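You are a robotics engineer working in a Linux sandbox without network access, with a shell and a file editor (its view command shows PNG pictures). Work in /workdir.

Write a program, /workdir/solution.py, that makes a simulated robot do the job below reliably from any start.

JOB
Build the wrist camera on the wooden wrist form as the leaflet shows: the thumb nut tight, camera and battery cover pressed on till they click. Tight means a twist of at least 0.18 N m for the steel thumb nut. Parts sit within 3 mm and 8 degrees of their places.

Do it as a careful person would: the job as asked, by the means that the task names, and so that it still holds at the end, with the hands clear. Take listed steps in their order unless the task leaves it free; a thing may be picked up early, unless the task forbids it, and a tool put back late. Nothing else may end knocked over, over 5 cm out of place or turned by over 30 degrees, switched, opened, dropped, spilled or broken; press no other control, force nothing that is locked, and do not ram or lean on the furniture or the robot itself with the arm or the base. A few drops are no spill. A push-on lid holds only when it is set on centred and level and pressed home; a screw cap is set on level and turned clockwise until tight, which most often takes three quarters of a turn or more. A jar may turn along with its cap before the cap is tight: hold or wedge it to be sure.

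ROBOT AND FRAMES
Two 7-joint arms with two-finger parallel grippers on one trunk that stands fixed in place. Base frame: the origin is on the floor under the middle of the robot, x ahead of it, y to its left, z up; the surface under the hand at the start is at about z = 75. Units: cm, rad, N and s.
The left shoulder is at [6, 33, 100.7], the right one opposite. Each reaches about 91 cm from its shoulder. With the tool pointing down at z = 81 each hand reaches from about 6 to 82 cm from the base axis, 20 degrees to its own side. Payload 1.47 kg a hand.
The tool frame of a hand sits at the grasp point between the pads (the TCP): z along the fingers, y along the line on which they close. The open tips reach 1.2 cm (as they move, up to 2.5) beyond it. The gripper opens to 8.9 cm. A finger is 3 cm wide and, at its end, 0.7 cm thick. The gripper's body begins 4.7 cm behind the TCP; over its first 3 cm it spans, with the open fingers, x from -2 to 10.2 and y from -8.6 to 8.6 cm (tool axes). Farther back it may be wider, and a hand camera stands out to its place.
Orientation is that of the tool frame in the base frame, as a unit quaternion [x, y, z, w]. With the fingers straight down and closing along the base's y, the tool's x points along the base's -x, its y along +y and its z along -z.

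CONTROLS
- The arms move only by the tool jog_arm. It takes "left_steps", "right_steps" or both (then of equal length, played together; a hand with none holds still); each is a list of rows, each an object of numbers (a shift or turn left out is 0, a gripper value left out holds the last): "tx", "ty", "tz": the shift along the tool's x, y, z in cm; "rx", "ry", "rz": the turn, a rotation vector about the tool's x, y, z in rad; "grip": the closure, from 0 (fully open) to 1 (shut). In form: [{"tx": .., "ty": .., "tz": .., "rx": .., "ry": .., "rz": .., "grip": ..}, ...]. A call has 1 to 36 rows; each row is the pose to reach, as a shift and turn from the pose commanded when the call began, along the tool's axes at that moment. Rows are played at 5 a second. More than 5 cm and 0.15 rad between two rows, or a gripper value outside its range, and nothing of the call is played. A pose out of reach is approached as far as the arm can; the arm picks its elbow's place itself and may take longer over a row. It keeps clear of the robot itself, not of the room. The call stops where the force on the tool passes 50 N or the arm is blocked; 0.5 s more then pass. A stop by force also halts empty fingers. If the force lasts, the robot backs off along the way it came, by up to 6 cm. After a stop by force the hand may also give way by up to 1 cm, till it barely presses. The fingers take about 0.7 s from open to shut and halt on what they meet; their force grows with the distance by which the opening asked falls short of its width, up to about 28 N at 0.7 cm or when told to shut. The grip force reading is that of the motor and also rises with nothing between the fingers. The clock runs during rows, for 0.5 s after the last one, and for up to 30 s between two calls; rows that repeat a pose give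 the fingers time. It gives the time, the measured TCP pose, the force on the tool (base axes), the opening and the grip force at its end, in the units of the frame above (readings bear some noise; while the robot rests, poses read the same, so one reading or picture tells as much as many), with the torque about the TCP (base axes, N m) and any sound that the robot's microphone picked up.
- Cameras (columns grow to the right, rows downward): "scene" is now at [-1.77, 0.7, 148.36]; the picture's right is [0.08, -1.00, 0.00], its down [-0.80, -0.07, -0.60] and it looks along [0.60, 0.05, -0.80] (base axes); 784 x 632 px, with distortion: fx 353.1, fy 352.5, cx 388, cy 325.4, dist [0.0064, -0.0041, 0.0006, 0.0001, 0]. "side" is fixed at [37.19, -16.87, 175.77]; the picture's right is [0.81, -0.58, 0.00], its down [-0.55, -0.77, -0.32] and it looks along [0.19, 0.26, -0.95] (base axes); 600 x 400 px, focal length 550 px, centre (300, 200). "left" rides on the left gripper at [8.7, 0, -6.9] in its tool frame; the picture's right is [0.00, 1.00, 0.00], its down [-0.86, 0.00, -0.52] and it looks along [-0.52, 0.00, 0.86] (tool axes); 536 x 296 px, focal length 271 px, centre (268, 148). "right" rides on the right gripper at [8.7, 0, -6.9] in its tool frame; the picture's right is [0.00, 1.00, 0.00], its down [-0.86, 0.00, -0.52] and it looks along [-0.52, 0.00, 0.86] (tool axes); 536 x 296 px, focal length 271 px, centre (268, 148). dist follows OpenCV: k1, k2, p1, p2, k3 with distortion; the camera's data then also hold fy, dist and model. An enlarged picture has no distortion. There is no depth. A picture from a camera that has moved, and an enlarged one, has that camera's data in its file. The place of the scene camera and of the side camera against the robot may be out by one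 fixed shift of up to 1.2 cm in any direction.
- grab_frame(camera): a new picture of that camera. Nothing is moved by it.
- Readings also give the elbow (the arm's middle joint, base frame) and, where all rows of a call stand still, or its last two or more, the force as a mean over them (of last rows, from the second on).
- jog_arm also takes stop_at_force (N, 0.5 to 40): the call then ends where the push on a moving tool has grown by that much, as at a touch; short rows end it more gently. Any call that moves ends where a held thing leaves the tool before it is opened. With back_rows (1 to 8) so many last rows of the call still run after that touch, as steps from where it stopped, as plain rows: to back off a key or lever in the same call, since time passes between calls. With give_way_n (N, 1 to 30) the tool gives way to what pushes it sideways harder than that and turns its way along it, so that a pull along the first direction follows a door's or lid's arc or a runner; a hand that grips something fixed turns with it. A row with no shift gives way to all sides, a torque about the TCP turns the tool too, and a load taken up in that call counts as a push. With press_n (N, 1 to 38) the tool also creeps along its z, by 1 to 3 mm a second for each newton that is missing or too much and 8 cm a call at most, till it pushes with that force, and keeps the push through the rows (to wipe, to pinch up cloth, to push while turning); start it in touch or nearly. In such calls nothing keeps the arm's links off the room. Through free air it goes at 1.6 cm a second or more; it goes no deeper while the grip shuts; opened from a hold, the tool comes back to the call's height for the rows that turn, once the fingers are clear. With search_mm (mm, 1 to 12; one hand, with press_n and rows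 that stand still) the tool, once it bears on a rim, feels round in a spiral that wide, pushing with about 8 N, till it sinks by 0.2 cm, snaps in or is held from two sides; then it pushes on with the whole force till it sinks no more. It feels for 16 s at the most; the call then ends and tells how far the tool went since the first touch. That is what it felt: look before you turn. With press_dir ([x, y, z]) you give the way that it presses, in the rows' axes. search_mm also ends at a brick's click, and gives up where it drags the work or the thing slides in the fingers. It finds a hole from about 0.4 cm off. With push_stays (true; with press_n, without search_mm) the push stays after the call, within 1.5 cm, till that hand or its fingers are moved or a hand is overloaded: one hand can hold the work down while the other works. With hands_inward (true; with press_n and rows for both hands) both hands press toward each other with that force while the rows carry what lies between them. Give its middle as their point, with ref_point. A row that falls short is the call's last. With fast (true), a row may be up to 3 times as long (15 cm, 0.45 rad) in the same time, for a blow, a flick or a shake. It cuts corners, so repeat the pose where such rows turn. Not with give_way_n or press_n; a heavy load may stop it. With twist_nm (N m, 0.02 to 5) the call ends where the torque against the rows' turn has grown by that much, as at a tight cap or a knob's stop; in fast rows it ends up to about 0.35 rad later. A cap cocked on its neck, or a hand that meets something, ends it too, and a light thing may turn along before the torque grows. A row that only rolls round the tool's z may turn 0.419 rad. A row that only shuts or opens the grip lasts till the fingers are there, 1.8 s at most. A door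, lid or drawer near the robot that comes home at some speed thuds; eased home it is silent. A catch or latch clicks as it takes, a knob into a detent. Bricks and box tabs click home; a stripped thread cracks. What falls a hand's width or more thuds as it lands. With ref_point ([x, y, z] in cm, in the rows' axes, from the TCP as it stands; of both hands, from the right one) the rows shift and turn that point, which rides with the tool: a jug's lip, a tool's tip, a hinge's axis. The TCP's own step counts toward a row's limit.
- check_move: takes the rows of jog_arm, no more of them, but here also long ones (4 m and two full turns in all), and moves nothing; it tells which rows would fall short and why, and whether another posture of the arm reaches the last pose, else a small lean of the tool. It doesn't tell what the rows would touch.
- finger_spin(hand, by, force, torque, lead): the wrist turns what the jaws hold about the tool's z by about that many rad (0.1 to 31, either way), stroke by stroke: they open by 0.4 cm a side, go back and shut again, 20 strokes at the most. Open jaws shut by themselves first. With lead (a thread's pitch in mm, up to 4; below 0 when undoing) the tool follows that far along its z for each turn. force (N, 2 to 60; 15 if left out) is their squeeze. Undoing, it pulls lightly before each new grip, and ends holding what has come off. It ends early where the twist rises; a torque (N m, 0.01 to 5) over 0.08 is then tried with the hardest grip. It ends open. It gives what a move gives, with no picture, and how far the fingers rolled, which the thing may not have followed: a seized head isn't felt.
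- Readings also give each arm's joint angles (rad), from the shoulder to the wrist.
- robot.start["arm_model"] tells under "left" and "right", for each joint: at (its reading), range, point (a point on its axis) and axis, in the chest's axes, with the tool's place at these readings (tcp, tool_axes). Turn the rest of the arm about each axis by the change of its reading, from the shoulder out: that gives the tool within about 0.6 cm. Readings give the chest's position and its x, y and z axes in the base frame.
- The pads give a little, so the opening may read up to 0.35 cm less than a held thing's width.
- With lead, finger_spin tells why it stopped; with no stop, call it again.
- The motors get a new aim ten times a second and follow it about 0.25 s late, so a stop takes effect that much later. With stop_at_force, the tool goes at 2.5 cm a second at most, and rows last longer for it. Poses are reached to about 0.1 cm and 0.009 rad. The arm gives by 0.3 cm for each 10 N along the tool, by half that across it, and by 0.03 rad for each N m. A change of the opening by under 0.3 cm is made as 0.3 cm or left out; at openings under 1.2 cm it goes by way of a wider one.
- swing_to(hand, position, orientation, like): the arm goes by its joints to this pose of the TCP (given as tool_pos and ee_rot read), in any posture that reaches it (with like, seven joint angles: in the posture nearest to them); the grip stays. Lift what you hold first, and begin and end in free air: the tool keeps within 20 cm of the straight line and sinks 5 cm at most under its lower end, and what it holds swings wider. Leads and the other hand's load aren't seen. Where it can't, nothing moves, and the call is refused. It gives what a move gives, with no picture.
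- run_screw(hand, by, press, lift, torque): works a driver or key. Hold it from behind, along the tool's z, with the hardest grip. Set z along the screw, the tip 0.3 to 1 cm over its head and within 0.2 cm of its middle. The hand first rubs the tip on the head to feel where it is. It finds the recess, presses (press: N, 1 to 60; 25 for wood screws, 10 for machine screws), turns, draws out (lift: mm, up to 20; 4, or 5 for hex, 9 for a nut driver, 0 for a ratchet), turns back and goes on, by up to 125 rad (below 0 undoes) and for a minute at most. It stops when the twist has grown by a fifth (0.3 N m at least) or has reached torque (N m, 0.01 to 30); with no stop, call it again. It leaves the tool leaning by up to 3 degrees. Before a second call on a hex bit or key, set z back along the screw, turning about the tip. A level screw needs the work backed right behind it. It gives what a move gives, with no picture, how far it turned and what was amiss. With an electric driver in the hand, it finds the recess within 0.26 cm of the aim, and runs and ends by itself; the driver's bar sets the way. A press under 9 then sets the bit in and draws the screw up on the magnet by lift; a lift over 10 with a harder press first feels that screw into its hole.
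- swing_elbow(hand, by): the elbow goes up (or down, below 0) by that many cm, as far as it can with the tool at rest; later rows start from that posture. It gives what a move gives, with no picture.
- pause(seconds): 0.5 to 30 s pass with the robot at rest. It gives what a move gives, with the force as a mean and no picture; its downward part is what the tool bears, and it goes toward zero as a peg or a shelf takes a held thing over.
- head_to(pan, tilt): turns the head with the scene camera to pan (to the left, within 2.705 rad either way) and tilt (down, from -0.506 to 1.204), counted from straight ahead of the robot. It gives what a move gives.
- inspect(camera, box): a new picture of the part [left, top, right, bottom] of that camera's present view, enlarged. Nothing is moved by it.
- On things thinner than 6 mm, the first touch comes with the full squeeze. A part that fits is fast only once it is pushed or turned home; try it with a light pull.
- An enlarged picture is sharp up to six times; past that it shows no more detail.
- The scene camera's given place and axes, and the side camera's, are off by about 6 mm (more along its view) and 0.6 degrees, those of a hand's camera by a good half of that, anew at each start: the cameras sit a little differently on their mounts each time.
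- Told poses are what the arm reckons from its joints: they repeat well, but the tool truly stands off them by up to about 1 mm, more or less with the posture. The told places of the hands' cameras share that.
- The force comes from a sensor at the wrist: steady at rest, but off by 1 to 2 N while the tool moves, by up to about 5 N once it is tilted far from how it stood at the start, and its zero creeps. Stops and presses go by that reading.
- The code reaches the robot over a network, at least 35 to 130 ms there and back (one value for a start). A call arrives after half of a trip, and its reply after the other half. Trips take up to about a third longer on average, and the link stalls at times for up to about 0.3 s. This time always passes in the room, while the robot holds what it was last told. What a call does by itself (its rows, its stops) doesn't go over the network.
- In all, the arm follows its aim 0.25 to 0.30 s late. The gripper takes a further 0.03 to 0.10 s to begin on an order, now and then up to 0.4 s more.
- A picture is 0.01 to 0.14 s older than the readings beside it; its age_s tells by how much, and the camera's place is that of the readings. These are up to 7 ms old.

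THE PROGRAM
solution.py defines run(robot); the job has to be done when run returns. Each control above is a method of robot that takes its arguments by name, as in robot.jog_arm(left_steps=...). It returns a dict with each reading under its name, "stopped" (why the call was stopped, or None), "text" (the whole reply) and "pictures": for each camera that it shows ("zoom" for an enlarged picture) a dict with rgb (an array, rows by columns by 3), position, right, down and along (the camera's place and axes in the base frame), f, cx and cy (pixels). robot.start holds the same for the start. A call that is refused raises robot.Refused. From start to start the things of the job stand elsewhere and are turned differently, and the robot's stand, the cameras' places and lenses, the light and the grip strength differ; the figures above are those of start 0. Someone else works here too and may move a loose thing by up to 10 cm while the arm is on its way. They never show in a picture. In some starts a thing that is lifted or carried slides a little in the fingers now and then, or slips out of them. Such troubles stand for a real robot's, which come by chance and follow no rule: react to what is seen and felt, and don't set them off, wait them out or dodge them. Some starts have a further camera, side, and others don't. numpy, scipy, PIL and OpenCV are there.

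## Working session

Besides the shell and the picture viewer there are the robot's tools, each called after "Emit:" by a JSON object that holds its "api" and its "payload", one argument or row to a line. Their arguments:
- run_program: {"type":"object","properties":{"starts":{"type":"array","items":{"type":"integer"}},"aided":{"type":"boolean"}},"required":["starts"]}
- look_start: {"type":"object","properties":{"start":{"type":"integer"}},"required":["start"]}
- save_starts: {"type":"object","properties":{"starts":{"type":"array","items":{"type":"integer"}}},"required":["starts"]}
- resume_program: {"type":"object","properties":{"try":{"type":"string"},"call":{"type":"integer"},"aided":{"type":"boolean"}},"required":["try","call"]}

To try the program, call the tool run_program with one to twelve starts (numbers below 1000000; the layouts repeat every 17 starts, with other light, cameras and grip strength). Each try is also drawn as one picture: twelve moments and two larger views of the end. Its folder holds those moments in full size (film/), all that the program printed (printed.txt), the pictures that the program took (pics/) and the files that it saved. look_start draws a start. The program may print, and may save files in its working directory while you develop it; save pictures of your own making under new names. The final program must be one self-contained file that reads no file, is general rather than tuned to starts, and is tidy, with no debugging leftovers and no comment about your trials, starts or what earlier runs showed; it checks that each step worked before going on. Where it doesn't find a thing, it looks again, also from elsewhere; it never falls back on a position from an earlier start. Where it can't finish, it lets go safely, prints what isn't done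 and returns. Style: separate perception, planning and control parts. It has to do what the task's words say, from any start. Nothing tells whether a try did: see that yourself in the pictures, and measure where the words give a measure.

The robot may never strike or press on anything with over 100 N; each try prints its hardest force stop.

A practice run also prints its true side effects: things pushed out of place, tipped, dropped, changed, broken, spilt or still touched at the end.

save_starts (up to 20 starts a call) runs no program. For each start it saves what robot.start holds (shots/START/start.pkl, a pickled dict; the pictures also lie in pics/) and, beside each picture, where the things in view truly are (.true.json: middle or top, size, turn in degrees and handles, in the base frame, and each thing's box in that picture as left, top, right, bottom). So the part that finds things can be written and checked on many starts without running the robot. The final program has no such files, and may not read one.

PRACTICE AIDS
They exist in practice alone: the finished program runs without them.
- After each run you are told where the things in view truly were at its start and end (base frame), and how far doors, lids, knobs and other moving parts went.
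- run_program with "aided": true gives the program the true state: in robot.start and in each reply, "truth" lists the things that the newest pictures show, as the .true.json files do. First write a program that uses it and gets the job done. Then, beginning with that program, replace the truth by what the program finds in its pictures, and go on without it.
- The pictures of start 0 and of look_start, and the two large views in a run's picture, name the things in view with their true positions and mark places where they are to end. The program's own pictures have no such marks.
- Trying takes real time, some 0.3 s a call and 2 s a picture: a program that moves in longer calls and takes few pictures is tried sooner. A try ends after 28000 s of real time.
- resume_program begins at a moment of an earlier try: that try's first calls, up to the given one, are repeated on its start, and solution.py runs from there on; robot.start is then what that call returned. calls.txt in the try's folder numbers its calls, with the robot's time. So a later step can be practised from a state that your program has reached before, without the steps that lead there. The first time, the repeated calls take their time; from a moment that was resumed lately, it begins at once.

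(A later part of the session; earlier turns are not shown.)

```bash
cd /workdir/dev; cat src/30_perception.py
```

```text
# ======================================================================================
# Perception: pictures in, poses out. Nothing here moves the robot.
# ======================================================================================

def told_camera(picture):
    axes = np.c_[picture["right"], picture["down"], picture["along"]]
    return frame(nearest_rotation(axes), picture["position"])


class Camera:
    """What has been learnt about a hand's camera: how it sits on its mount and how it shows the table."""

    def __init__(self):
        self.correction = np.eye(4)
        self.table_colour = None

    def learn_table(self, view):
        colours = view.colours[:view.height * 3 // 5].reshape(-1, 3)
        self.table_colour = np.median(colours[(colours[:, 1] < -0.12) & (colours[:, 0] < 0.3)], axis=0)


class View:
    """One picture of a hand's camera, with the pose of the tool and the opening of the fingers."""

    def __init__(self, picture, camera, opening):
        self.rgb, self.camera = picture["rgb"], camera
        self.height, self.width = self.rgb.shape[:2]
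        self.focal = picture["f"]
        self.centre = np.array([picture["cx"], picture["cy"]]) - 0.5
        self.told = told_camera(picture)
        self.tool = self.told @ inverse(CAMERA_MOUNT)
        self.blockers = [(fingers_shape(round(opening, 1)), self.tool)]

    @property
    def pose(self):
        return self.told @ self.camera.correction

    def project(self, points):
        local = carry(inverse(self.pose), points)
        return self.centre + self.focal * local[..., :2] / local[..., 2:].clip(1e-3)

    def scale(self, point):
        """Pixels per cm at the point."""
        return self.focal / max(1.0, carry(inverse(self.pose), point)[2])

    def shows(self, points, others=()):
        """Which points are in the picture and not behind the fingers or the other (shape, pose) pairs."""
        pixels = self.project(points)
        shown = ((pixels > 3) & (pixels < (self.width - 4, self.height - 4))).all(1)
        eye = self.pose[:3, 3]
        for group, margin in ((self.blockers, 0.12), (others, -0.02)):
            for shape, pose in group:
                back = inverse(pose)
                local, local_eye = carry(back, points), carry(back, eye)
                near = np.linalg.norm(np.cross(unit(local_eye - local), shape.middle - local), axis=1) < shape.radius + 0.2
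                near &= shown
                shown[near] = ~shape.hides(local[near], local_eye, margin)
        return shown

    @cached_property
    def logs(self):
        """The picture on a log scale, so that dark edges count too: lightly and more strongly smoothed."""
        logs = np.log(self.rgb.astype(np.float32) + 25)
        return [cv2.GaussianBlur(logs, (0, 0), blur) for blur in (0.7, 1.4)]

    @cached_property
    def colours(self):
        red, green, blue = cv2.split(np.log(cv2.GaussianBlur(self.rgb.astype(np.float32), (0, 0), 0.9) + 8))
        return np.dstack([red - green, blue - green, green])

    def tinted(self, tint):
        low, high = np.array([tint.red, tint.blue, tint.light]).T + self.camera.table_colour
        return ((self.colours > low) & (self.colours < high)).all(2)

    @cached_property
    def ridges(self):
        """Thin edges: their strength from 0 to 1 and the direction across them, in eighths of a half turn."""
        across = cv2.Sobel(self.logs[0], cv2.CV_32F, 1, 0) / 8
        down = cv2.Sobel(self.logs[0], cv2.CV_32F, 0, 1) / 8
        xx, yy, xy = (across * across).sum(2), (down * down).sum(2), (across * down).sum(2)
        angle = 0.5 * np.arctan2(2 * xy, xx - yy)
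        power = xx + yy
        columns, rows = np.meshgrid(np.arange(self.width, dtype=np.float32), np.arange(self.height, dtype=np.float32))
        for side in (-1, 1):
            beside = cv2.remap(xx + yy, columns + side * np.cos(angle), rows + side * np.sin(angle), cv2.INTER_LINEAR)
            power = np.where(power >= beside, power, 0)
        return power / (power + 0.06 ** 2), angle * 8 / np.pi

    def edge_maps(self, slack):
        """For each of eight directions, how near a pixel is to an edge that runs that way."""
        strength, direction = self.ridges
        maps = []
        for index in range(8):
            edges = ((strength > 0.4) & (np.abs(wrap(direction - index, 8)) < 0.95)).astype(np.uint8)
            distance = cv2.distanceTransform(1 - edges, cv2.DIST_L2, 3)
            maps.append(np.exp(-0.5 * (distance.clip(0, 10 * slack) / slack) ** 2))
        return np.array(maps)


def visible_edges(view, shape, pose, others=()):
    """The shape's edge points that the view shows: places, pixels, directions in the picture and weights."""
    points, tangents = carry(pose, shape.points), shape.tangents @ pose[:3, :3].T
    points = points + shape.flanks[:, None] * unit(np.cross(tangents, points - view.pose[:3, 3]))
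    shown = view.shows(points, [(shape, pose), *others])
    points, tangents, weights = points[shown], tangents[shown], shape.weights[shown]
    pixels = view.project(points)
    runs = (view.project(points + 0.01 * tangents) - pixels) / 0.01
    lengths = np.linalg.norm(runs, axis=1) / view.scale(carry(pose, shape.middle))
    return points, pixels, unit(runs), weights * lengths.clip(0, 1)


@dataclass
class Matches:
    """Model points, each with the plane through the camera and the picture's edge next to it."""
    points: np.ndarray
    normals: np.ndarray
    misses: np.ndarray
    weights: np.ndarray
    strengths: np.ndarray

    def trust(self, reach):
        return self.weights * self.strengths / (1 + (self.misses / (0.35 * reach)) ** 2) / 0.12 ** 2

    def slopes(self, origin):
        """How the misses change as the points shift and turn about the origin."""
        return np.c_[self.normals, np.cross(self.points - origin, self.normals)]


def match_edges(view, shape, pose, reach, others=()):
    """Look for the picture's edges within `reach` cm across the shape's edges."""
    points, pixels, along, weights = visible_edges(view, shape, pose, others)
    if not len(points):
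        return Matches(points, points, weights, weights, weights)
    across = along[:, ::-1] * (-1, 1)
    scale = view.scale(carry(pose, shape.middle))
    span = max(2.5, reach * scale)
    step = max(0.5, span / 20)
    offsets = np.arange(-int(span / step) - 2, int(span / step) + 3) * step
    spread = np.linspace(-1, 1, 5) * max(1.5, 0.07 * scale)
    grid = (pixels[:, None, None] + offsets[:, None, None] * across[:, None, None]
            + spread[:, None] * along[:, None, None]).astype(np.float32)
    profiles = cv2.remap(view.logs[int(step > 0.9)], grid.reshape(len(points), -1, 2), None, cv2.INTER_LINEAR,
                         borderMode=cv2.BORDER_REPLICATE).reshape(len(points), len(offsets), -1, 3).mean(2)
    slope = np.linalg.norm(profiles[:, 2:] - profiles[:, :-2], axis=2) / (2 * step)
    before, middle, after = slope[:, :-2], slope[:, 1:-1], slope[:, 2:]
    peaks = np.where((middle >= before) & (middle > after), middle, 0)
    strengths = peaks ** 2 / (peaks ** 2 + 0.04 ** 2)
    offsets = offsets[2:-2]
    column = (strengths * peaks ** 0.25 * np.exp(-2 * (offsets / span) ** 2)).argmax(1)
    best = np.arange(len(points)), column
    curvature = np.minimum(before[best] - 2 * middle[best] + after[best], -1e-9)
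    found = offsets[column] + step * np.clip(0.5 * (before[best] - after[best]) / curvature, -0.5, 0.5)
    edge = pixels + found[:, None] * across - view.centre
    normals = unit(np.c_[across, -(across * edge).sum(1) / view.focal]) @ view.pose[:3, :3].T
    misses = ((points - view.pose[:3, 3]) * normals).sum(1)
    return Matches(points, normals, misses, weights, strengths[best])


@dataclass
class Fit:
    """`support` is the share of the shape's visible edges that the pictures bear out; `seen` is their amount."""
    pose: np.ndarray
    support: float
    seen: float


CONVINCING = 0.5
FIXED = 1e-5
ON_TABLE = (2.0, 2.0, 0.01, FIXED, FIXED, 1.0)
COARSE_TO_FINE = (0.5, 0.35, 0.25, 0.18, 0.12, 0.1, 0.1)
FINE = (0.2, 0.15, 0.1, 0.1)


def fit_pose(shape, guess, views, others=(), leeway=ON_TABLE, reaches=COARSE_TO_FINE, axes=np.eye(3)):
    """Move the shape till its edges lie on those of the pictures. `leeway` is how far the guess may be
    off in shifts along and turns about the axes."""
    axes = np.kron(np.eye(2), axes)
    pose, moved, prior = guess, np.zeros(6), axes @ np.diag(np.array(leeway) ** -2.0) @ axes.T
    for reach in reaches:
        origin = carry(pose, shape.middle)
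        normal, pull = prior.copy(), prior @ moved
        for view in views:
            matches = match_edges(view, shape, pose, reach, others)
            slopes = matches.slopes(origin)
            weighted = slopes.T * matches.trust(reach)
            normal += weighted @ slopes
            pull += weighted @ matches.misses
        step = -np.linalg.solve(normal, pull)
        moved += step
        pose = shift(*step[:3]) @ turned_about(pose, origin, step[3:])
    return Fit(pose, *edge_support(shape, pose, views, others))


def fit_assembly(poses, views, others):
    """Refit the form and the parts on it: first as one piece, then each part in its own level plane."""
    whole, back = Shape(), inverse(poses[FORM])
    for thing, pose in poses.items():
        whole.include(thing.shape, back @ pose)
    fit = fit_pose(whole.finish(), poses[FORM], views, others, (0.2, 0.2, 0.08, FIXED, FIXED, 0.01), (0.3, *FINE))
    poses = {thing: fit.pose @ back @ pose for thing, pose in poses.items()}
    fits = {FORM: fit}
    for part in list(poses)[1:]:
        around = [(thing.shape, pose) for thing, pose in poses.items() if thing is not part]
        fits[part] = fit_pose(part.shape, poses[part], views, [*around, *others],
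                              (0.05, 0.05, FIXED, FIXED, FIXED, 0.02), FINE)
    return fits


def fit_held(shape, guess, view):
    """The pose of a thing between the pads. It may have slid and turned in their plane since the guess."""
    axes, middle = view.tool[:3, :3], carry(guess, shape.middle)
    kept = fit_pose(shape, guess, [view], (), (0.04, 0.04, 0.04, 0.01, 0.01, 0.03), FINE[1:], axes)
    trials = []
    for across, down, turn in product((0, -0.3, 0.3, -0.6, 0.6), (0, 0.35, 0.7), (0, -0.08, 0.08)):
        pose = shift(*axes @ (across, 0, down)) @ turned_about(guess, middle, axes[:, 1] * turn)
        trials.append(fit_pose(shape, pose, [view], (), (0.3, 0.02, 0.3, 0.005, 0.05, 0.02), (0.3, 0.2, 0.15), axes))
    best = max(trials, key=lambda fit: fit.support)
    slid = fit_pose(shape, best.pose, [view], (), (0.3, 0.04, 0.3, 0.01, 0.05, 0.03), FINE[1:], axes)
    return slid if slid.support > kept.support + 0.03 else kept


def edge_support(shape, pose, views, others, tolerance=0.05):
    borne = seen = 0.0
    for view in views:
        slack = max(tolerance, 0.6 / view.scale(pose[:3, 3]))
        matches = match_edges(view, shape, pose, 2 * slack, others)
        borne += np.sum(matches.weights * matches.strengths * np.exp(-0.5 * (matches.misses / slack) ** 2))
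        seen += matches.weights.sum()
    return borne / max(seen, 1e-6), seen / shape.weights.sum()


def calibrate(camera, shape, pose, views, others):
    """Find the camera's true seat on its mount together with the pose of a thing seen from all sides."""
    leeway = np.array([2.0, 2.0, 0.1, 1e-4, 1e-4, 1.0, 0.4, 0.4, 0.4, 0.008, 0.008, 0.008])
    prior = np.diag(leeway ** -2.0)
    moved = np.r_[np.zeros(6), untwist(camera.correction)]
    for reach in (0.9, 0.7, 0.5, 0.4, 0.3, 0.2, 0.15, 0.12, 0.12, 0.12):
        origin = pose[:3, 3]
        normal, pull = prior.copy(), prior @ moved
        for view in views:
            matches = match_edges(view, shape, pose, reach, others)
            of_camera = -matches.slopes(view.pose[:3, 3]) @ np.kron(np.eye(2), view.pose[:3, :3])
            slopes = np.c_[matches.slopes(origin), of_camera]
            weighted = slopes.T * matches.trust(reach)
            normal += weighted @ slopes
            pull += weighted @ matches.misses
        step = -np.linalg.solve(normal, pull)
        moved += step
        pose = shift(*step[:3]) @ turned_about(pose, origin, step[3:6])
        camera.correction = camera.correction @ twist(step[6:])
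    return Fit(pose, *edge_support(shape, pose, views, others))


def sweep(thing, view, place, radius, others=(), keep=3):
    """The best few upright poses that put the thing's spot within the radius of the place."""
    spot = np.array(thing.spot[:3])
    step = max(0.25, radius / 7)
    shifts = np.array([(x, y, 0) for x, y in product(np.arange(-radius, radius + 0.01, step), repeat=2)])
    centre = np.r_[place[:2], TABLE + spot[2]]
    slides = view.project(centre + shifts) - view.project(centre)
    maps = view.edge_maps(max(1.2, 0.8 * step * view.scale(centre)))
    count = max(1, int(thing.period * min(thing.shape.radius, 6.0) / 0.55))
    ranked = []
    for yaw in np.arange(count) * thing.period / count:
        pose = upright(*centre, yaw) @ shift(*-spot)
        _, pixels, along, weights = visible_edges(view, thing.shape, pose, others)
        if weights.sum() < 0.12 * thing.shape.weights.sum():
            continue
        direction = np.round(np.arctan2(along[:, 0], -along[:, 1]) * 8 / np.pi).astype(int) % 8
        at = np.round(pixels + slides[:, None]).astype(int).clip(0, (view.width - 1, view.height - 1))
        scores = maps[direction, at[..., 1], at[..., 0]] @ weights / weights.sum()
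        ranked.append((scores.max(), yaw, shift(*shifts[scores.argmax()]) @ pose))
    chosen = []
    for _, yaw, pose in sorted(ranked, key=lambda entry: -entry[0]):
        if len(chosen) < keep and all(abs(wrap(yaw - other, thing.period)) > 0.4 for other, _ in chosen):
            chosen.append((yaw, pose))
    return [pose for _, pose in chosen]


def silhouette(view, shape, pose):
    mask = np.zeros((view.height, view.width), np.uint8)
    for solid in shape.solids:
        pixels = view.project(carry(pose, solid)).clip(-5000, 5000)
        cv2.fillConvexPoly(mask, cv2.convexHull(np.round(pixels * 8).astype(np.int32)), 1, shift=3)
    return mask


def colour_support(thing, pose, view):
    """How well the thing's outline is filled with its tint and surrounded by something else."""
    mask = silhouette(view, thing.shape, pose)
    free = np.all([silhouette(view, *blocker) == 0 for blocker in view.blockers], axis=0)
    distance = cv2.distanceTransform(1 - mask, cv2.DIST_L2, 3) / view.scale(pose[:3, 3])
    tinted = view.tinted(thing.tint)
    inside, outside = tinted[(mask > 0) & free], tinted[(distance > 0.3) & (distance < 0.9) & free]
    return inside.sum() / max(1, len(inside)) - outside.sum() / max(1, len(outside))


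def recognise(thing, place, view, radius, others=()):
    """The best upright fit of the thing near the place, after how convincing it is from 0 to 1."""
    rated = [(0.0, None)]
    for guess in sweep(thing, view, place, radius, others):
        fit = fit_pose(thing.shape, guess, [view], others, reaches=(0.6, 0.4, 0.25, 0.15, 0.1))
        colour = colour_support(thing, fit.pose, view)
        rated.append((fit.support * np.clip(colour / 0.5, 0, 1) * min(1.0, fit.seen / 0.3), fit.pose))
    return max(rated, key=lambda entry: entry[0])


def right_way_round(thing, pose, views, others):
    """The pose, or the one turned back to front if the views bear that out better."""
    if thing.front is None:
        return pose

    def evidence(pose):
        support, seen = edge_support(thing.front, pose, views, [(thing.shape, pose), *others], 0.08)
        return (support - 0.45) * seen

    return max((pose, pose @ upright(0, 0, 0, np.pi)), key=evidence)


class TableMap:
    """Wide views laid out on the table as seen from above: where it is bare and where leaflets stand."""
    CELL = 0.4
    XS, YS = np.arange(20, 100, CELL), np.arange(-50, 50, CELL)
    CELLS = np.stack(np.meshgrid(XS, YS, indexing="ij"), -1)

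    def __init__(self):
        self.bare = np.zeros(self.CELLS.shape[:2], np.float32)
        self.paper = np.zeros_like(self.bare)
        self.leaflet_feet = np.full(len(self.YS), 1e3)

    def laid_out(self, view, tint, height):
        """For each cell at this height, whether the view shows it, and whether in the tint."""
        pixels = view.project(np.insert(self.CELLS, 2, TABLE + height, axis=2)).astype(np.float32)
        clear = 1 - cv2.dilate(silhouette(view, *view.blockers[0]), np.ones((21, 21), np.uint8))
        layers = np.dstack([clear, clear * view.tinted(tint)])
        return cv2.split(cv2.remap(layers, pixels, None, cv2.INTER_NEAREST).astype(np.float32))

    def disc(self, radius):
        size = 2 * int(radius / self.CELL) + 1
        return cv2.getStructuringElement(cv2.MORPH_ELLIPSE, (size, size))

    def add(self, view):
        self.bare = np.maximum(self.bare, self.laid_out(view, WOOD, 0)[1])
        self.paper = np.maximum(self.paper, self.laid_out(view, PAPER, 0)[1])
        paper = cv2.morphologyEx(self.paper * (1 - self.bare), cv2.MORPH_CLOSE, self.disc(0.8))
        paper = cv2.morphologyEx(paper, cv2.MORPH_OPEN, np.ones((3, int(9 / self.CELL)), np.uint8))
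        paper[self.XS < 65] = 0
        feet = np.where(paper.any(0), self.XS[paper.argmax(0)], 1e3).astype(np.float32)[None]
        feet = cv2.morphologyEx(feet, cv2.MORPH_OPEN, np.ones((1, int(14 / self.CELL)), np.uint8))
        self.leaflet_feet = cv2.erode(feet, np.ones((1, int(4 / self.CELL)), np.uint8))[0] - 1.0

    def leaflet_gap(self, points):
        """How far the points are in front of the leaflets, which lean back."""
        columns = np.searchsorted(self.YS, points[:, 1]).clip(0, len(self.YS) - 1)
        return self.leaflet_feet[columns] + 0.4 * (points[:, 2] - TABLE) - points[:, 0]

    def within(self, place, radius):
        return np.hypot(self.XS[:, None] - place[0], self.YS - place[1]) < radius

    def is_bare(self, place, radius):
        return self.bare[self.within(place, radius)].mean() > 0.97

    def candidates(self, view, things):
        """Places where the view shows a patch of a thing's tint and size, each with the things it may be."""
        places = []
        for thing in things:
            height, radius = thing.spot[2:]
            inner, outer = self.disc(radius).astype(np.float32), self.disc(radius * 1.5 + 2).astype(np.float32)
            shown, tinted = self.laid_out(view, thing.tint, height)
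            tinted[self.XS[:, None] > self.leaflet_feet + 1.0 + height] = 0
            score = cv2.filter2D(tinted, -1, inner / inner.sum()) - 0.7 * cv2.filter2D(tinted, -1, outer / outer.sum())
            score[cv2.filter2D(shown, -1, inner / inner.sum()) < 0.8] = 0
            for _ in range(12):
                if score.max() < 0.3:
                    break
                place = peak = self.CELLS[np.unravel_index(score.argmax(), score.shape)]
                for _ in range(4):
                    place = self.CELLS[(tinted > 0) & self.within(place, 1.7 * radius)].mean(0)
                score[self.within(peak, radius + 1.5) | self.within(place, 1.7 * radius + 1.5)] = 0
                group = next((group for group in places if np.linalg.norm(group[0][1] - place) < 2.5), None)
                if group is None:
                    places.append(group := [])
                group.append((thing, place))
        return places


def assign(sightings, least):
    """From (rating, thing, pose) sightings the best pose of each thing, no two in one place."""
    found, places = {}, []
    for rating, thing, pose in sorted(sightings, key=lambda entry: -entry[0]):
        if rating > least and thing not in found:
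            place = carry(pose, thing.shape.middle)
            if all(np.linalg.norm((place - other)[:2]) > 3 for other in places):
                found[thing] = pose
                places.append(place)
    return found
```

```bash
cd /workdir/dev; cat src/40_planning.py src/50_control.py
```

```text
# ======================================================================================
# Planning: poses in, choices out. Nothing here moves the robot.
# ======================================================================================

class Setback(Exception):
    """A step did not work; it may be tried again."""


class Dropped(Setback):
    """What a hand held has slipped out of it."""


class Kinematics:
    """One arm's joints, from the robot's own arm model."""

    def __init__(self, start, hand):
        model = start["arm_model"][hand]
        chest = frame(nearest_rotation(np.array(start["chest axes"]).T), start["chest position"])
        self.at = np.array(model["at"])
        self.limits = np.array(model["range"])
        self.points = carry(chest, model["point"])
        self.axes = unit(np.array(model["axis"]) @ chest[:3, :3].T)
        self.tool = chest @ frame(nearest_rotation(np.array(model["tool_axes"]).T), model["tcp"])
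        self.shoulder = self.points[0]
        self.side = np.sign(self.shoulder[1])
        self.sense = np.sign(self.axes[0, 2])
        self.strains = {}

    def forward(self, joints):
        """The tool's pose and the Jacobian of its shift and turn."""
        pose, points, axes = np.eye(4), [], []
        turns = Rotation.from_rotvec(self.axes * (joints - self.at)[:, None]).as_matrix()
        for point, axis, turn in zip(self.points, self.axes, turns):
            points.append(carry(pose, point))
            axes.append(pose[:3, :3] @ axis)
            pose = pose @ frame(turn, point - turn @ point)
        pose = pose @ self.tool
        return pose, np.c_[np.cross(axes, pose[:3, 3] - points), axes].T

    def bearing(self, position):
        return np.arctan2(position[1] - self.shoulder[1], position[0] - self.shoulder[0])

    def roll(self, pose):
        """About the angle of the last joint with the tool pointing down."""
        return wrap(np.pi + self.sense * (self.bearing(pose[:3, 3]) - tool_heading(pose)))

    def turn_between(self, start, end):
        """The tool's turn about the vertical from one pose to the other, the way that the wrist can go."""
        swing = self.bearing(end[:3, 3]) - self.bearing(start[:3, 3])
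        return swing - self.sense * (self.roll(end) - self.roll(start))

    def posture(self, pose):
        """Joint angles with the elbow up that reach the pose, or None."""
        joints = np.array([self.sense * self.bearing(pose[:3, 3]), 0.4, 0.0, 1.6, 0.0, 1.1, self.roll(pose)])
        free = [0, 1, 3, 4, 5, 6]
        scale = np.array([1, 1, 1, 30, 30, 30])
        for _ in range(20):
            reached, jacobian = self.forward(joints)
            turn = Rotation.from_matrix(pose[:3, :3] @ reached[:3, :3].T).as_rotvec()
            error = np.r_[pose[:3, 3] - reached[:3, 3], turn] * scale
            if np.linalg.norm(error) < 0.02:
                return joints
            rows = jacobian[:, free] * scale[:, None]
            step = np.linalg.solve(rows.T @ rows + 0.3 * np.eye(6), rows.T @ error)
            joints[free] += step * min(1.0, 0.5 / np.abs(step).max())
        return None

    def strain(self, pose):
        """How awkward the pose is for the arm: 0 when it is easy, infinite when it is out of reach."""
        key = (pose.round(2) + 0.0).tobytes()
        if key not in self.strains:
            joints, across = self.posture(pose), -self.side * pose[1, 3]
            self.strains[key] = np.inf
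            if joints is not None and across < 22:
                room = np.minimum(joints - self.limits[:, 0], self.limits[:, 1] - joints)
                if joints[3] > 0.62 and room.min() > 0.12:
                    self.strains[key] = (4 * max(0, 1.0 - joints[3]) + 2 * max(0, 0.6 - room.min())
                                         + 0.04 * max(0, across))
        return self.strains[key]

    def reaches(self, pose):
        return self.strain(pose) < np.inf

    def drawn_in(self, pose, least=0.0):
        """The pose, moved toward the shoulder by at least so much and as far as needed to reach it."""
        inward = unit((self.shoulder - pose[:3, 3]) * (1, 1, 0))
        poses = [shift(*inward * distance) @ pose for distance in np.arange(least, least + 14, 1.5)]
        return next((pose for pose in poses if self.reaches(pose)), poses[0])


def between(start, end, turn, length=4.5, angle=0.13):
    """Evenly spaced poses along the straight way to the end; the tool turns by about `turn` about the vertical."""
    rest = Rotation.from_matrix(end[:3, :3] @ (upright(0, 0, 0, turn) @ start)[:3, :3].T).as_rotvec()
    run = end[:3, 3] - start[:3, 3]
    count = int(np.ceil(max(1, np.linalg.norm(run) / length, (abs(turn) + np.linalg.norm(rest)) / angle)))
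    return [frame((twist(np.r_[0, 0, 0, rest * share]) @ upright(0, 0, 0, turn * share) @ start)[:3, :3],
                  start[:3, 3] + run * share) for share in np.arange(1, count + 1) / count]


class Scene:
    """Where the things are known to be."""

    def __init__(self):
        self.poses = {}
        self.fitted = []
        self.table = TableMap()

    def others(self, *things):
        return [(thing.shape, pose) for thing, pose in self.poses.items() if thing not in things]

    def assembly(self):
        return {thing: self.poses[thing] for thing in (FORM, *self.fitted)}

    def seat(self, part):
        return self.poses[part.base] @ part.seat

    def clearance(self, points, *ignored):
        gaps = [self.table.leaflet_gap(points).min()]
        for shape, pose in self.others(*ignored):
            local = carry(inverse(pose), points)
            near = (np.abs(local - shape.middle) < shape.size / 2 + 3).all(1)
            if near.any():
                gaps.append(shape.gap(local[near]).min())
        return min(gaps)


@dataclass
class Transfer:
    """A hand takes the part with the tool at `grasp` (in the part's frame) and brings it to `target`:
    its seat, or else a free place on the table from which it can be taken better."""
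    part: Thing
    hand: str
    grip: Grip
    grasp: np.ndarray
    target: np.ndarray
    onto_seat: bool


class Planner:
    LEANS = (0.0, 0.17, -0.17, 0.34, -0.34, 0.5, -0.5)
    LIFT = 4.0

    def __init__(self, scene, kinematics):
        self.scene, self.kinematics = scene, kinematics
        self.failed = []

    def grasps(self, part, leans):
        for hand, (rank, grip), lean in product(HANDS, enumerate(part.grips), leans):
            tips = grip.tips + PAD_HALF_WIDTH * abs(np.sin(lean))
            for yaw in grip.headings:
                grasp = downward(grip.x, grip.y, tips, yaw) @ twist([0, 0, 0, 0, lean, 0])
                yield 0.4 * rank + 6 * abs(lean), hand, grip, grasp @ shift(z=-tip_depth(grip.width))

    def effort(self, hand, part, grip, tool, lift):
        """The cost of working with the tool here and up to `lift` higher, with the fingers open round the part."""
        strain = max(self.kinematics[hand].strain(shift(z=height) @ tool) for height in (0, lift))
        if strain == np.inf:
            return strain
        points = carry(shift(z=0.3) @ tool, hand_points(grip.opening))
        gap = self.scene.clearance(points, part)
        if gap < 0.25 or points[:, 2].min() < TABLE + 0.4:
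            return np.inf
        against_light = max(0.0, abs(tool_heading(tool)) - 2.0)
        failures = sum(np.allclose(tool, other, atol=0.3) for other in self.failed)
        return strain + 2 * max(0.0, 1.2 - gap) + 0.3 * against_light + 3 * failures

    def pickups(self, part, pose, leans):
        options = [(cost + self.effort(hand, part, grip, pose @ grasp, self.LIFT), hand, grip, grasp)
                   for cost, hand, grip, grasp in self.grasps(part, leans)]
        return sorted((option for option in options if option[0] < np.inf), key=lambda option: option[0])

    def to_seat(self, part, pose, leans):
        """The cheapest transfer straight from the pose to the seat, after its cost."""
        count = round(FULL_TURN / part.period) if part.period else len(ANY_WAY)
        seats = [self.scene.seat(part) @ upright(0, 0, 0, index * FULL_TURN / count) for index in range(count)]
        best = np.inf, None
        for cost, hand, grip, grasp in self.pickups(part, pose, leans):
            for seat in seats if grip.for_fitting and cost < best[0] else ():
                total = cost + self.effort(hand, part, grip, seat @ grasp, part.entry + 0.8)
                if total < best[0]:
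                    best = total, Transfer(part, hand, grip, grasp, seat, True)
        return best

    def free_places(self, part, near):
        """Bare places on the table in front of the robot, the nearest first."""
        places = sorted(product(range(36, 58, 3), range(-21, 22, 3)), key=lambda place: np.hypot(*(place - near[:2])))
        room = max(part.shape.size[:2]) / 2 + 3.0
        for place in places:
            points = np.r_[circle((*place, TABLE + 0.5), room, 24), circle((*place, TABLE + 0.5), room / 2, 12)]
            if self.scene.table.is_bare(place, room) and self.scene.clearance(points, part) > 1.0:
                yield place

    def to_table(self, part, pose, pickups, leans):
        """The cheapest transfer to a free place from which the part can go to its seat, after its cost."""
        best = np.inf, None
        for place in islice(self.free_places(part, pose[:3, 3]), 0, 12, 3):
            for yaw in np.arange(8) * FULL_TURN / 8:
                target = upright(*place, TABLE, yaw) @ shift(*-part.shape.middle * (1, 1, 0))
                onward = self.to_seat(part, target, leans)[0]
                for cost, hand, grip, grasp in pickups[:8]:
                    total = cost + onward + self.effort(hand, part, grip, target @ grasp, self.LIFT)
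                    if total < best[0]:
                        best = total, Transfer(part, hand, grip, grasp, target, False)
            if best[1]:
                break
        return best

    def transfer(self, part):
        """The part's next transfer. It goes onto its seat with an upright tool wherever that can be done."""
        pose = self.scene.poses[part]
        for leans in (self.LEANS[:1], self.LEANS[:1 if part is NUT else 5]):
            cost, direct = self.to_seat(part, pose, leans)
            if cost < 2.5:
                return direct
            detour_cost, detour = self.to_table(part, pose, self.pickups(part, pose, self.LEANS), leans)
            if direct or detour:
                return direct if cost < detour_cost + 1.5 else detour
        raise Setback(f"no hand can bring the {part.name} to its place")

    def route(self, hand, start, end, points):
        """Poses from start to end that keep the points (in the tool frame) clear: up, across and down."""
        kinematics, routes = self.kinematics[hand], []
        hanging = max(pose[2, 3] - carry(pose, points)[:, 2].min() for pose in (start, end))

        def gap(pose):
            near_an_end = min(np.abs(untwist(inverse(pose) @ other)) @ (1, 1, 1, 10, 10, 10) for other in (start, end))
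            return self.scene.clearance(carry(pose, points)) + max(0.0, 1.5 - near_an_end / 2)

        for higher, inward in product((0, 2.5, 5, 8, 12), (0, 6, 14)):
            height = TABLE + 5.0 + hanging + higher
            above = [kinematics.drawn_in(shift(z=max(0.0, height - pose[2, 3])) @ pose, inward) for pose in (start, end)]
            legs = [(a, b, kinematics.turn_between(a, b)) for a, b in zip([start, *above], [*above, end])]
            routes.append((min(gap(pose) for leg in legs for pose in between(*leg, 1.5, 0.2)), legs))
            if routes[-1][0] > 1.2:
                break
        clearance, legs = max(routes, key=lambda entry: entry[0])
        if clearance < 0.2:
            raise Setback("there is no clear way for the hand")
        return [pose for leg in legs if not np.allclose(*leg[:2]) for pose in between(*leg)]

    def aloft(self, hand, pose):
        """A pose of the upright tool high above the table and well short of the leaflets, near the given one."""
        kinematics = self.kinematics[hand]
        high = downward(*pose[:2, 3], max(pose[2, 3], TABLE + 27), tool_heading(pose))
        return kinematics.drawn_in(high, max(0.0, np.linalg.norm((high[:3, 3] - kinematics.shoulder)[:2]) - 56))

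    def viewpoints(self, hand, point):
        """Tool poses all round the point, near and far, from which the hand's camera has it well in view."""
        kinematics, poses = self.kinematics[hand], []
        for roll, height, slant in ((0.8, 22, 0.25), (2.0, 15, 0.4), (3.3, 20, 0.2), (4.6, 15, 0.4), (5.4, 21, 0.3)):
            yaw = kinematics.bearing(point) + kinematics.side * roll
            pose = downward(*point[:2], TABLE + height, yaw) @ shift(x=(height + 4) * slant - CAMERA_MOUNT[0, 3])
            pose = kinematics.drawn_in(pose)
            if kinematics.reaches(pose) and self.scene.clearance(carry(pose, hand_points(OPENING))) > 2:
                poses.append(pose)
        return poses
# ======================================================================================
# Control: one arm's moves, gripper and camera.
# ======================================================================================

class Arm:
    AXES = ("tx", "ty", "tz", "rx", "ry", "rz")

    def __init__(self, robot, hand):
        self.robot, self.hand = robot, hand
        self.kinematics = Kinematics(robot.start, hand)
        self.camera = Camera()
        self.offset = np.zeros(3)
        self.load = self.load_pose = None
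        self.parked = self.clicked = False
        self.note(robot.start)

    def note(self, reply):
        self.reply = reply
        rotation = Rotation.from_quat(reply[f"{self.hand}_ee_rot"]).as_matrix()
        self.pose = frame(rotation, reply[f"{self.hand}_tool_pos"] + self.offset)
        self.opening = reply[f"{self.hand}_width"]
        self.clicked |= any(sound in str(reply.get("heard")) for sound in ("snap", "click"))

    def call(self, control, **arguments):
        """Use one of the robot's controls. Returns why it stopped early, or None."""
        self.parked = False
        try:
            self.note(getattr(self.robot, control)(**arguments))
        except self.robot.Refused as refusal:
            raise Setback(f"the robot refused a move ({refusal})") from refusal
        stopped = self.reply["stopped"]
        if self.load and (self.opening < 0.08 or "left the tool" in (stopped or "")):
            part, self.load = self.load, None
            raise Dropped(f"the {part.name} slipped out of the fingers")
        return stopped

    def outline(self):
        """Points of the hand and of what it holds, in the tool frame."""
        points = hand_points(round(self.opening, 1))
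        return np.r_[points, carry(self.load_pose, self.load.shape.points)] if self.load else points

    def jog(self, poses, opening=None, **options):
        for first in range(0, len(poses), 20):
            back = inverse(self.pose)
            rows = [dict(zip(self.AXES, untwist(back @ pose).tolist())) for pose in poses[first:first + 20]]
            if opening is not None:
                rows[0]["grip"] = 1 - opening / OPENING
            stopped = self.call("jog_arm", **{f"{self.hand}_steps": rows}, **options)
            if stopped:
                return stopped
        return None

    def follow(self, poses, opening=None):
        """Go through the poses in free air."""
        stopped = self.jog(poses, opening)
        if stopped:
            raise Setback(f"the {self.hand} arm was {stopped}")

    def move(self, target, step=2.0):
        """Go straight to a pose close by, in rows of this length."""
        self.follow(between(self.pose, target, 0.0, step, 0.1))

    def rise(self, height, step=1.0):
        self.move(self.kinematics.drawn_in(shift(z=height) @ self.pose), step)

    def lower(self, target, step, force):
        """Go down to the pose till the hand bears on something; tells whether it did. A small sideways error
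        is mostly the arm's scatter, so only half of it is made up for."""
        aside = (self.pose[:3, 3] - target[:3, 3]) * (1, 1, 0)
        start = frame(target[:3, :3], self.pose[:3, 3] - aside * (0.5 if np.linalg.norm(aside) < 0.12 else 1.0))
        end = shift(z=target[2, 3] - start[2, 3]) @ start
        return bool(self.jog(between(start, end, 0.0, step), stop_at_force=force))

    def press(self, force, seconds=2.4):
        down = self.pose[:3, :3].T @ -UP
        self.jog([self.pose] * round(seconds * 5), press_n=force, press_dir=down.tolist())

    def open_to(self, opening):
        self.jog([self.pose], opening)

    def swing(self, pose):
        """Go to the pose by the joints, and end with the elbow up."""
        stopped = self.call("swing_to", hand=self.hand, position=pose[:3, 3].tolist(),
                            orientation=Rotation.from_matrix(pose[:3, :3]).as_quat().tolist(),
                            like=self.kinematics.posture(pose).tolist())
        if stopped:
            raise Setback(f"the {self.hand} arm was {stopped}")

    def spin(self, angle, torque, lead):
        """Turn what the fingers hold clockwise; tells whether the twist rose to the torque."""
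        return "torque" in (self.call("finger_spin", hand=self.hand, by=angle, force=15, torque=torque, lead=lead) or "")

    def view(self, picture):
        """The picture as a view. The camera's told place gives the tool's pose more finely than its reading."""
        view = View(picture, self.camera, self.opening)
        self.offset = view.tool[:3, 3] - self.reply[f"{self.hand}_tool_pos"]
        self.pose = view.tool
        return view

    def look(self):
        view = self.view(self.robot.grab_frame(camera=self.hand)["pictures"][self.hand])
        if self.camera.table_colour is None:
            self.camera.learn_table(view)
        return view

    def zoom(self, points, margin):
        """An enlarged view of the points and of so many cm around them."""
        wide = self.robot.start["pictures"][self.hand]
        size = np.array(wide["rgb"].shape[1::-1])
        local = carry(inverse(self.pose @ CAMERA_MOUNT @ self.camera.correction), points)
        depths = local[:, 2:].clip(3)
        pixels = (wide["cx"], wide["cy"]) + wide["f"] * local[:, :2] / depths
        border = wide["f"] * margin / depths
        low, high = (pixels - border).min(0).clip(0, size), (pixels + border).max(0).clip(0, size)
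        half = np.clip(np.max((high - low) / size), 0.2, 1.0) * size / 2
        middle = np.clip((low + high) / 2, half, size - half)
        box = np.r_[middle - half, middle + half].round().astype(int).tolist()
        return self.view(self.robot.inspect(camera=self.hand, box=box)["pictures"]["zoom"])

    def look_at(self, thing, pose, margin=0.8):
        view = self.zoom(carry(pose, thing.shape.corners), margin)
        if self.load not in (None, thing):
            view.blockers.append((self.load.shape, view.tool @ self.load_pose))
        return view
```

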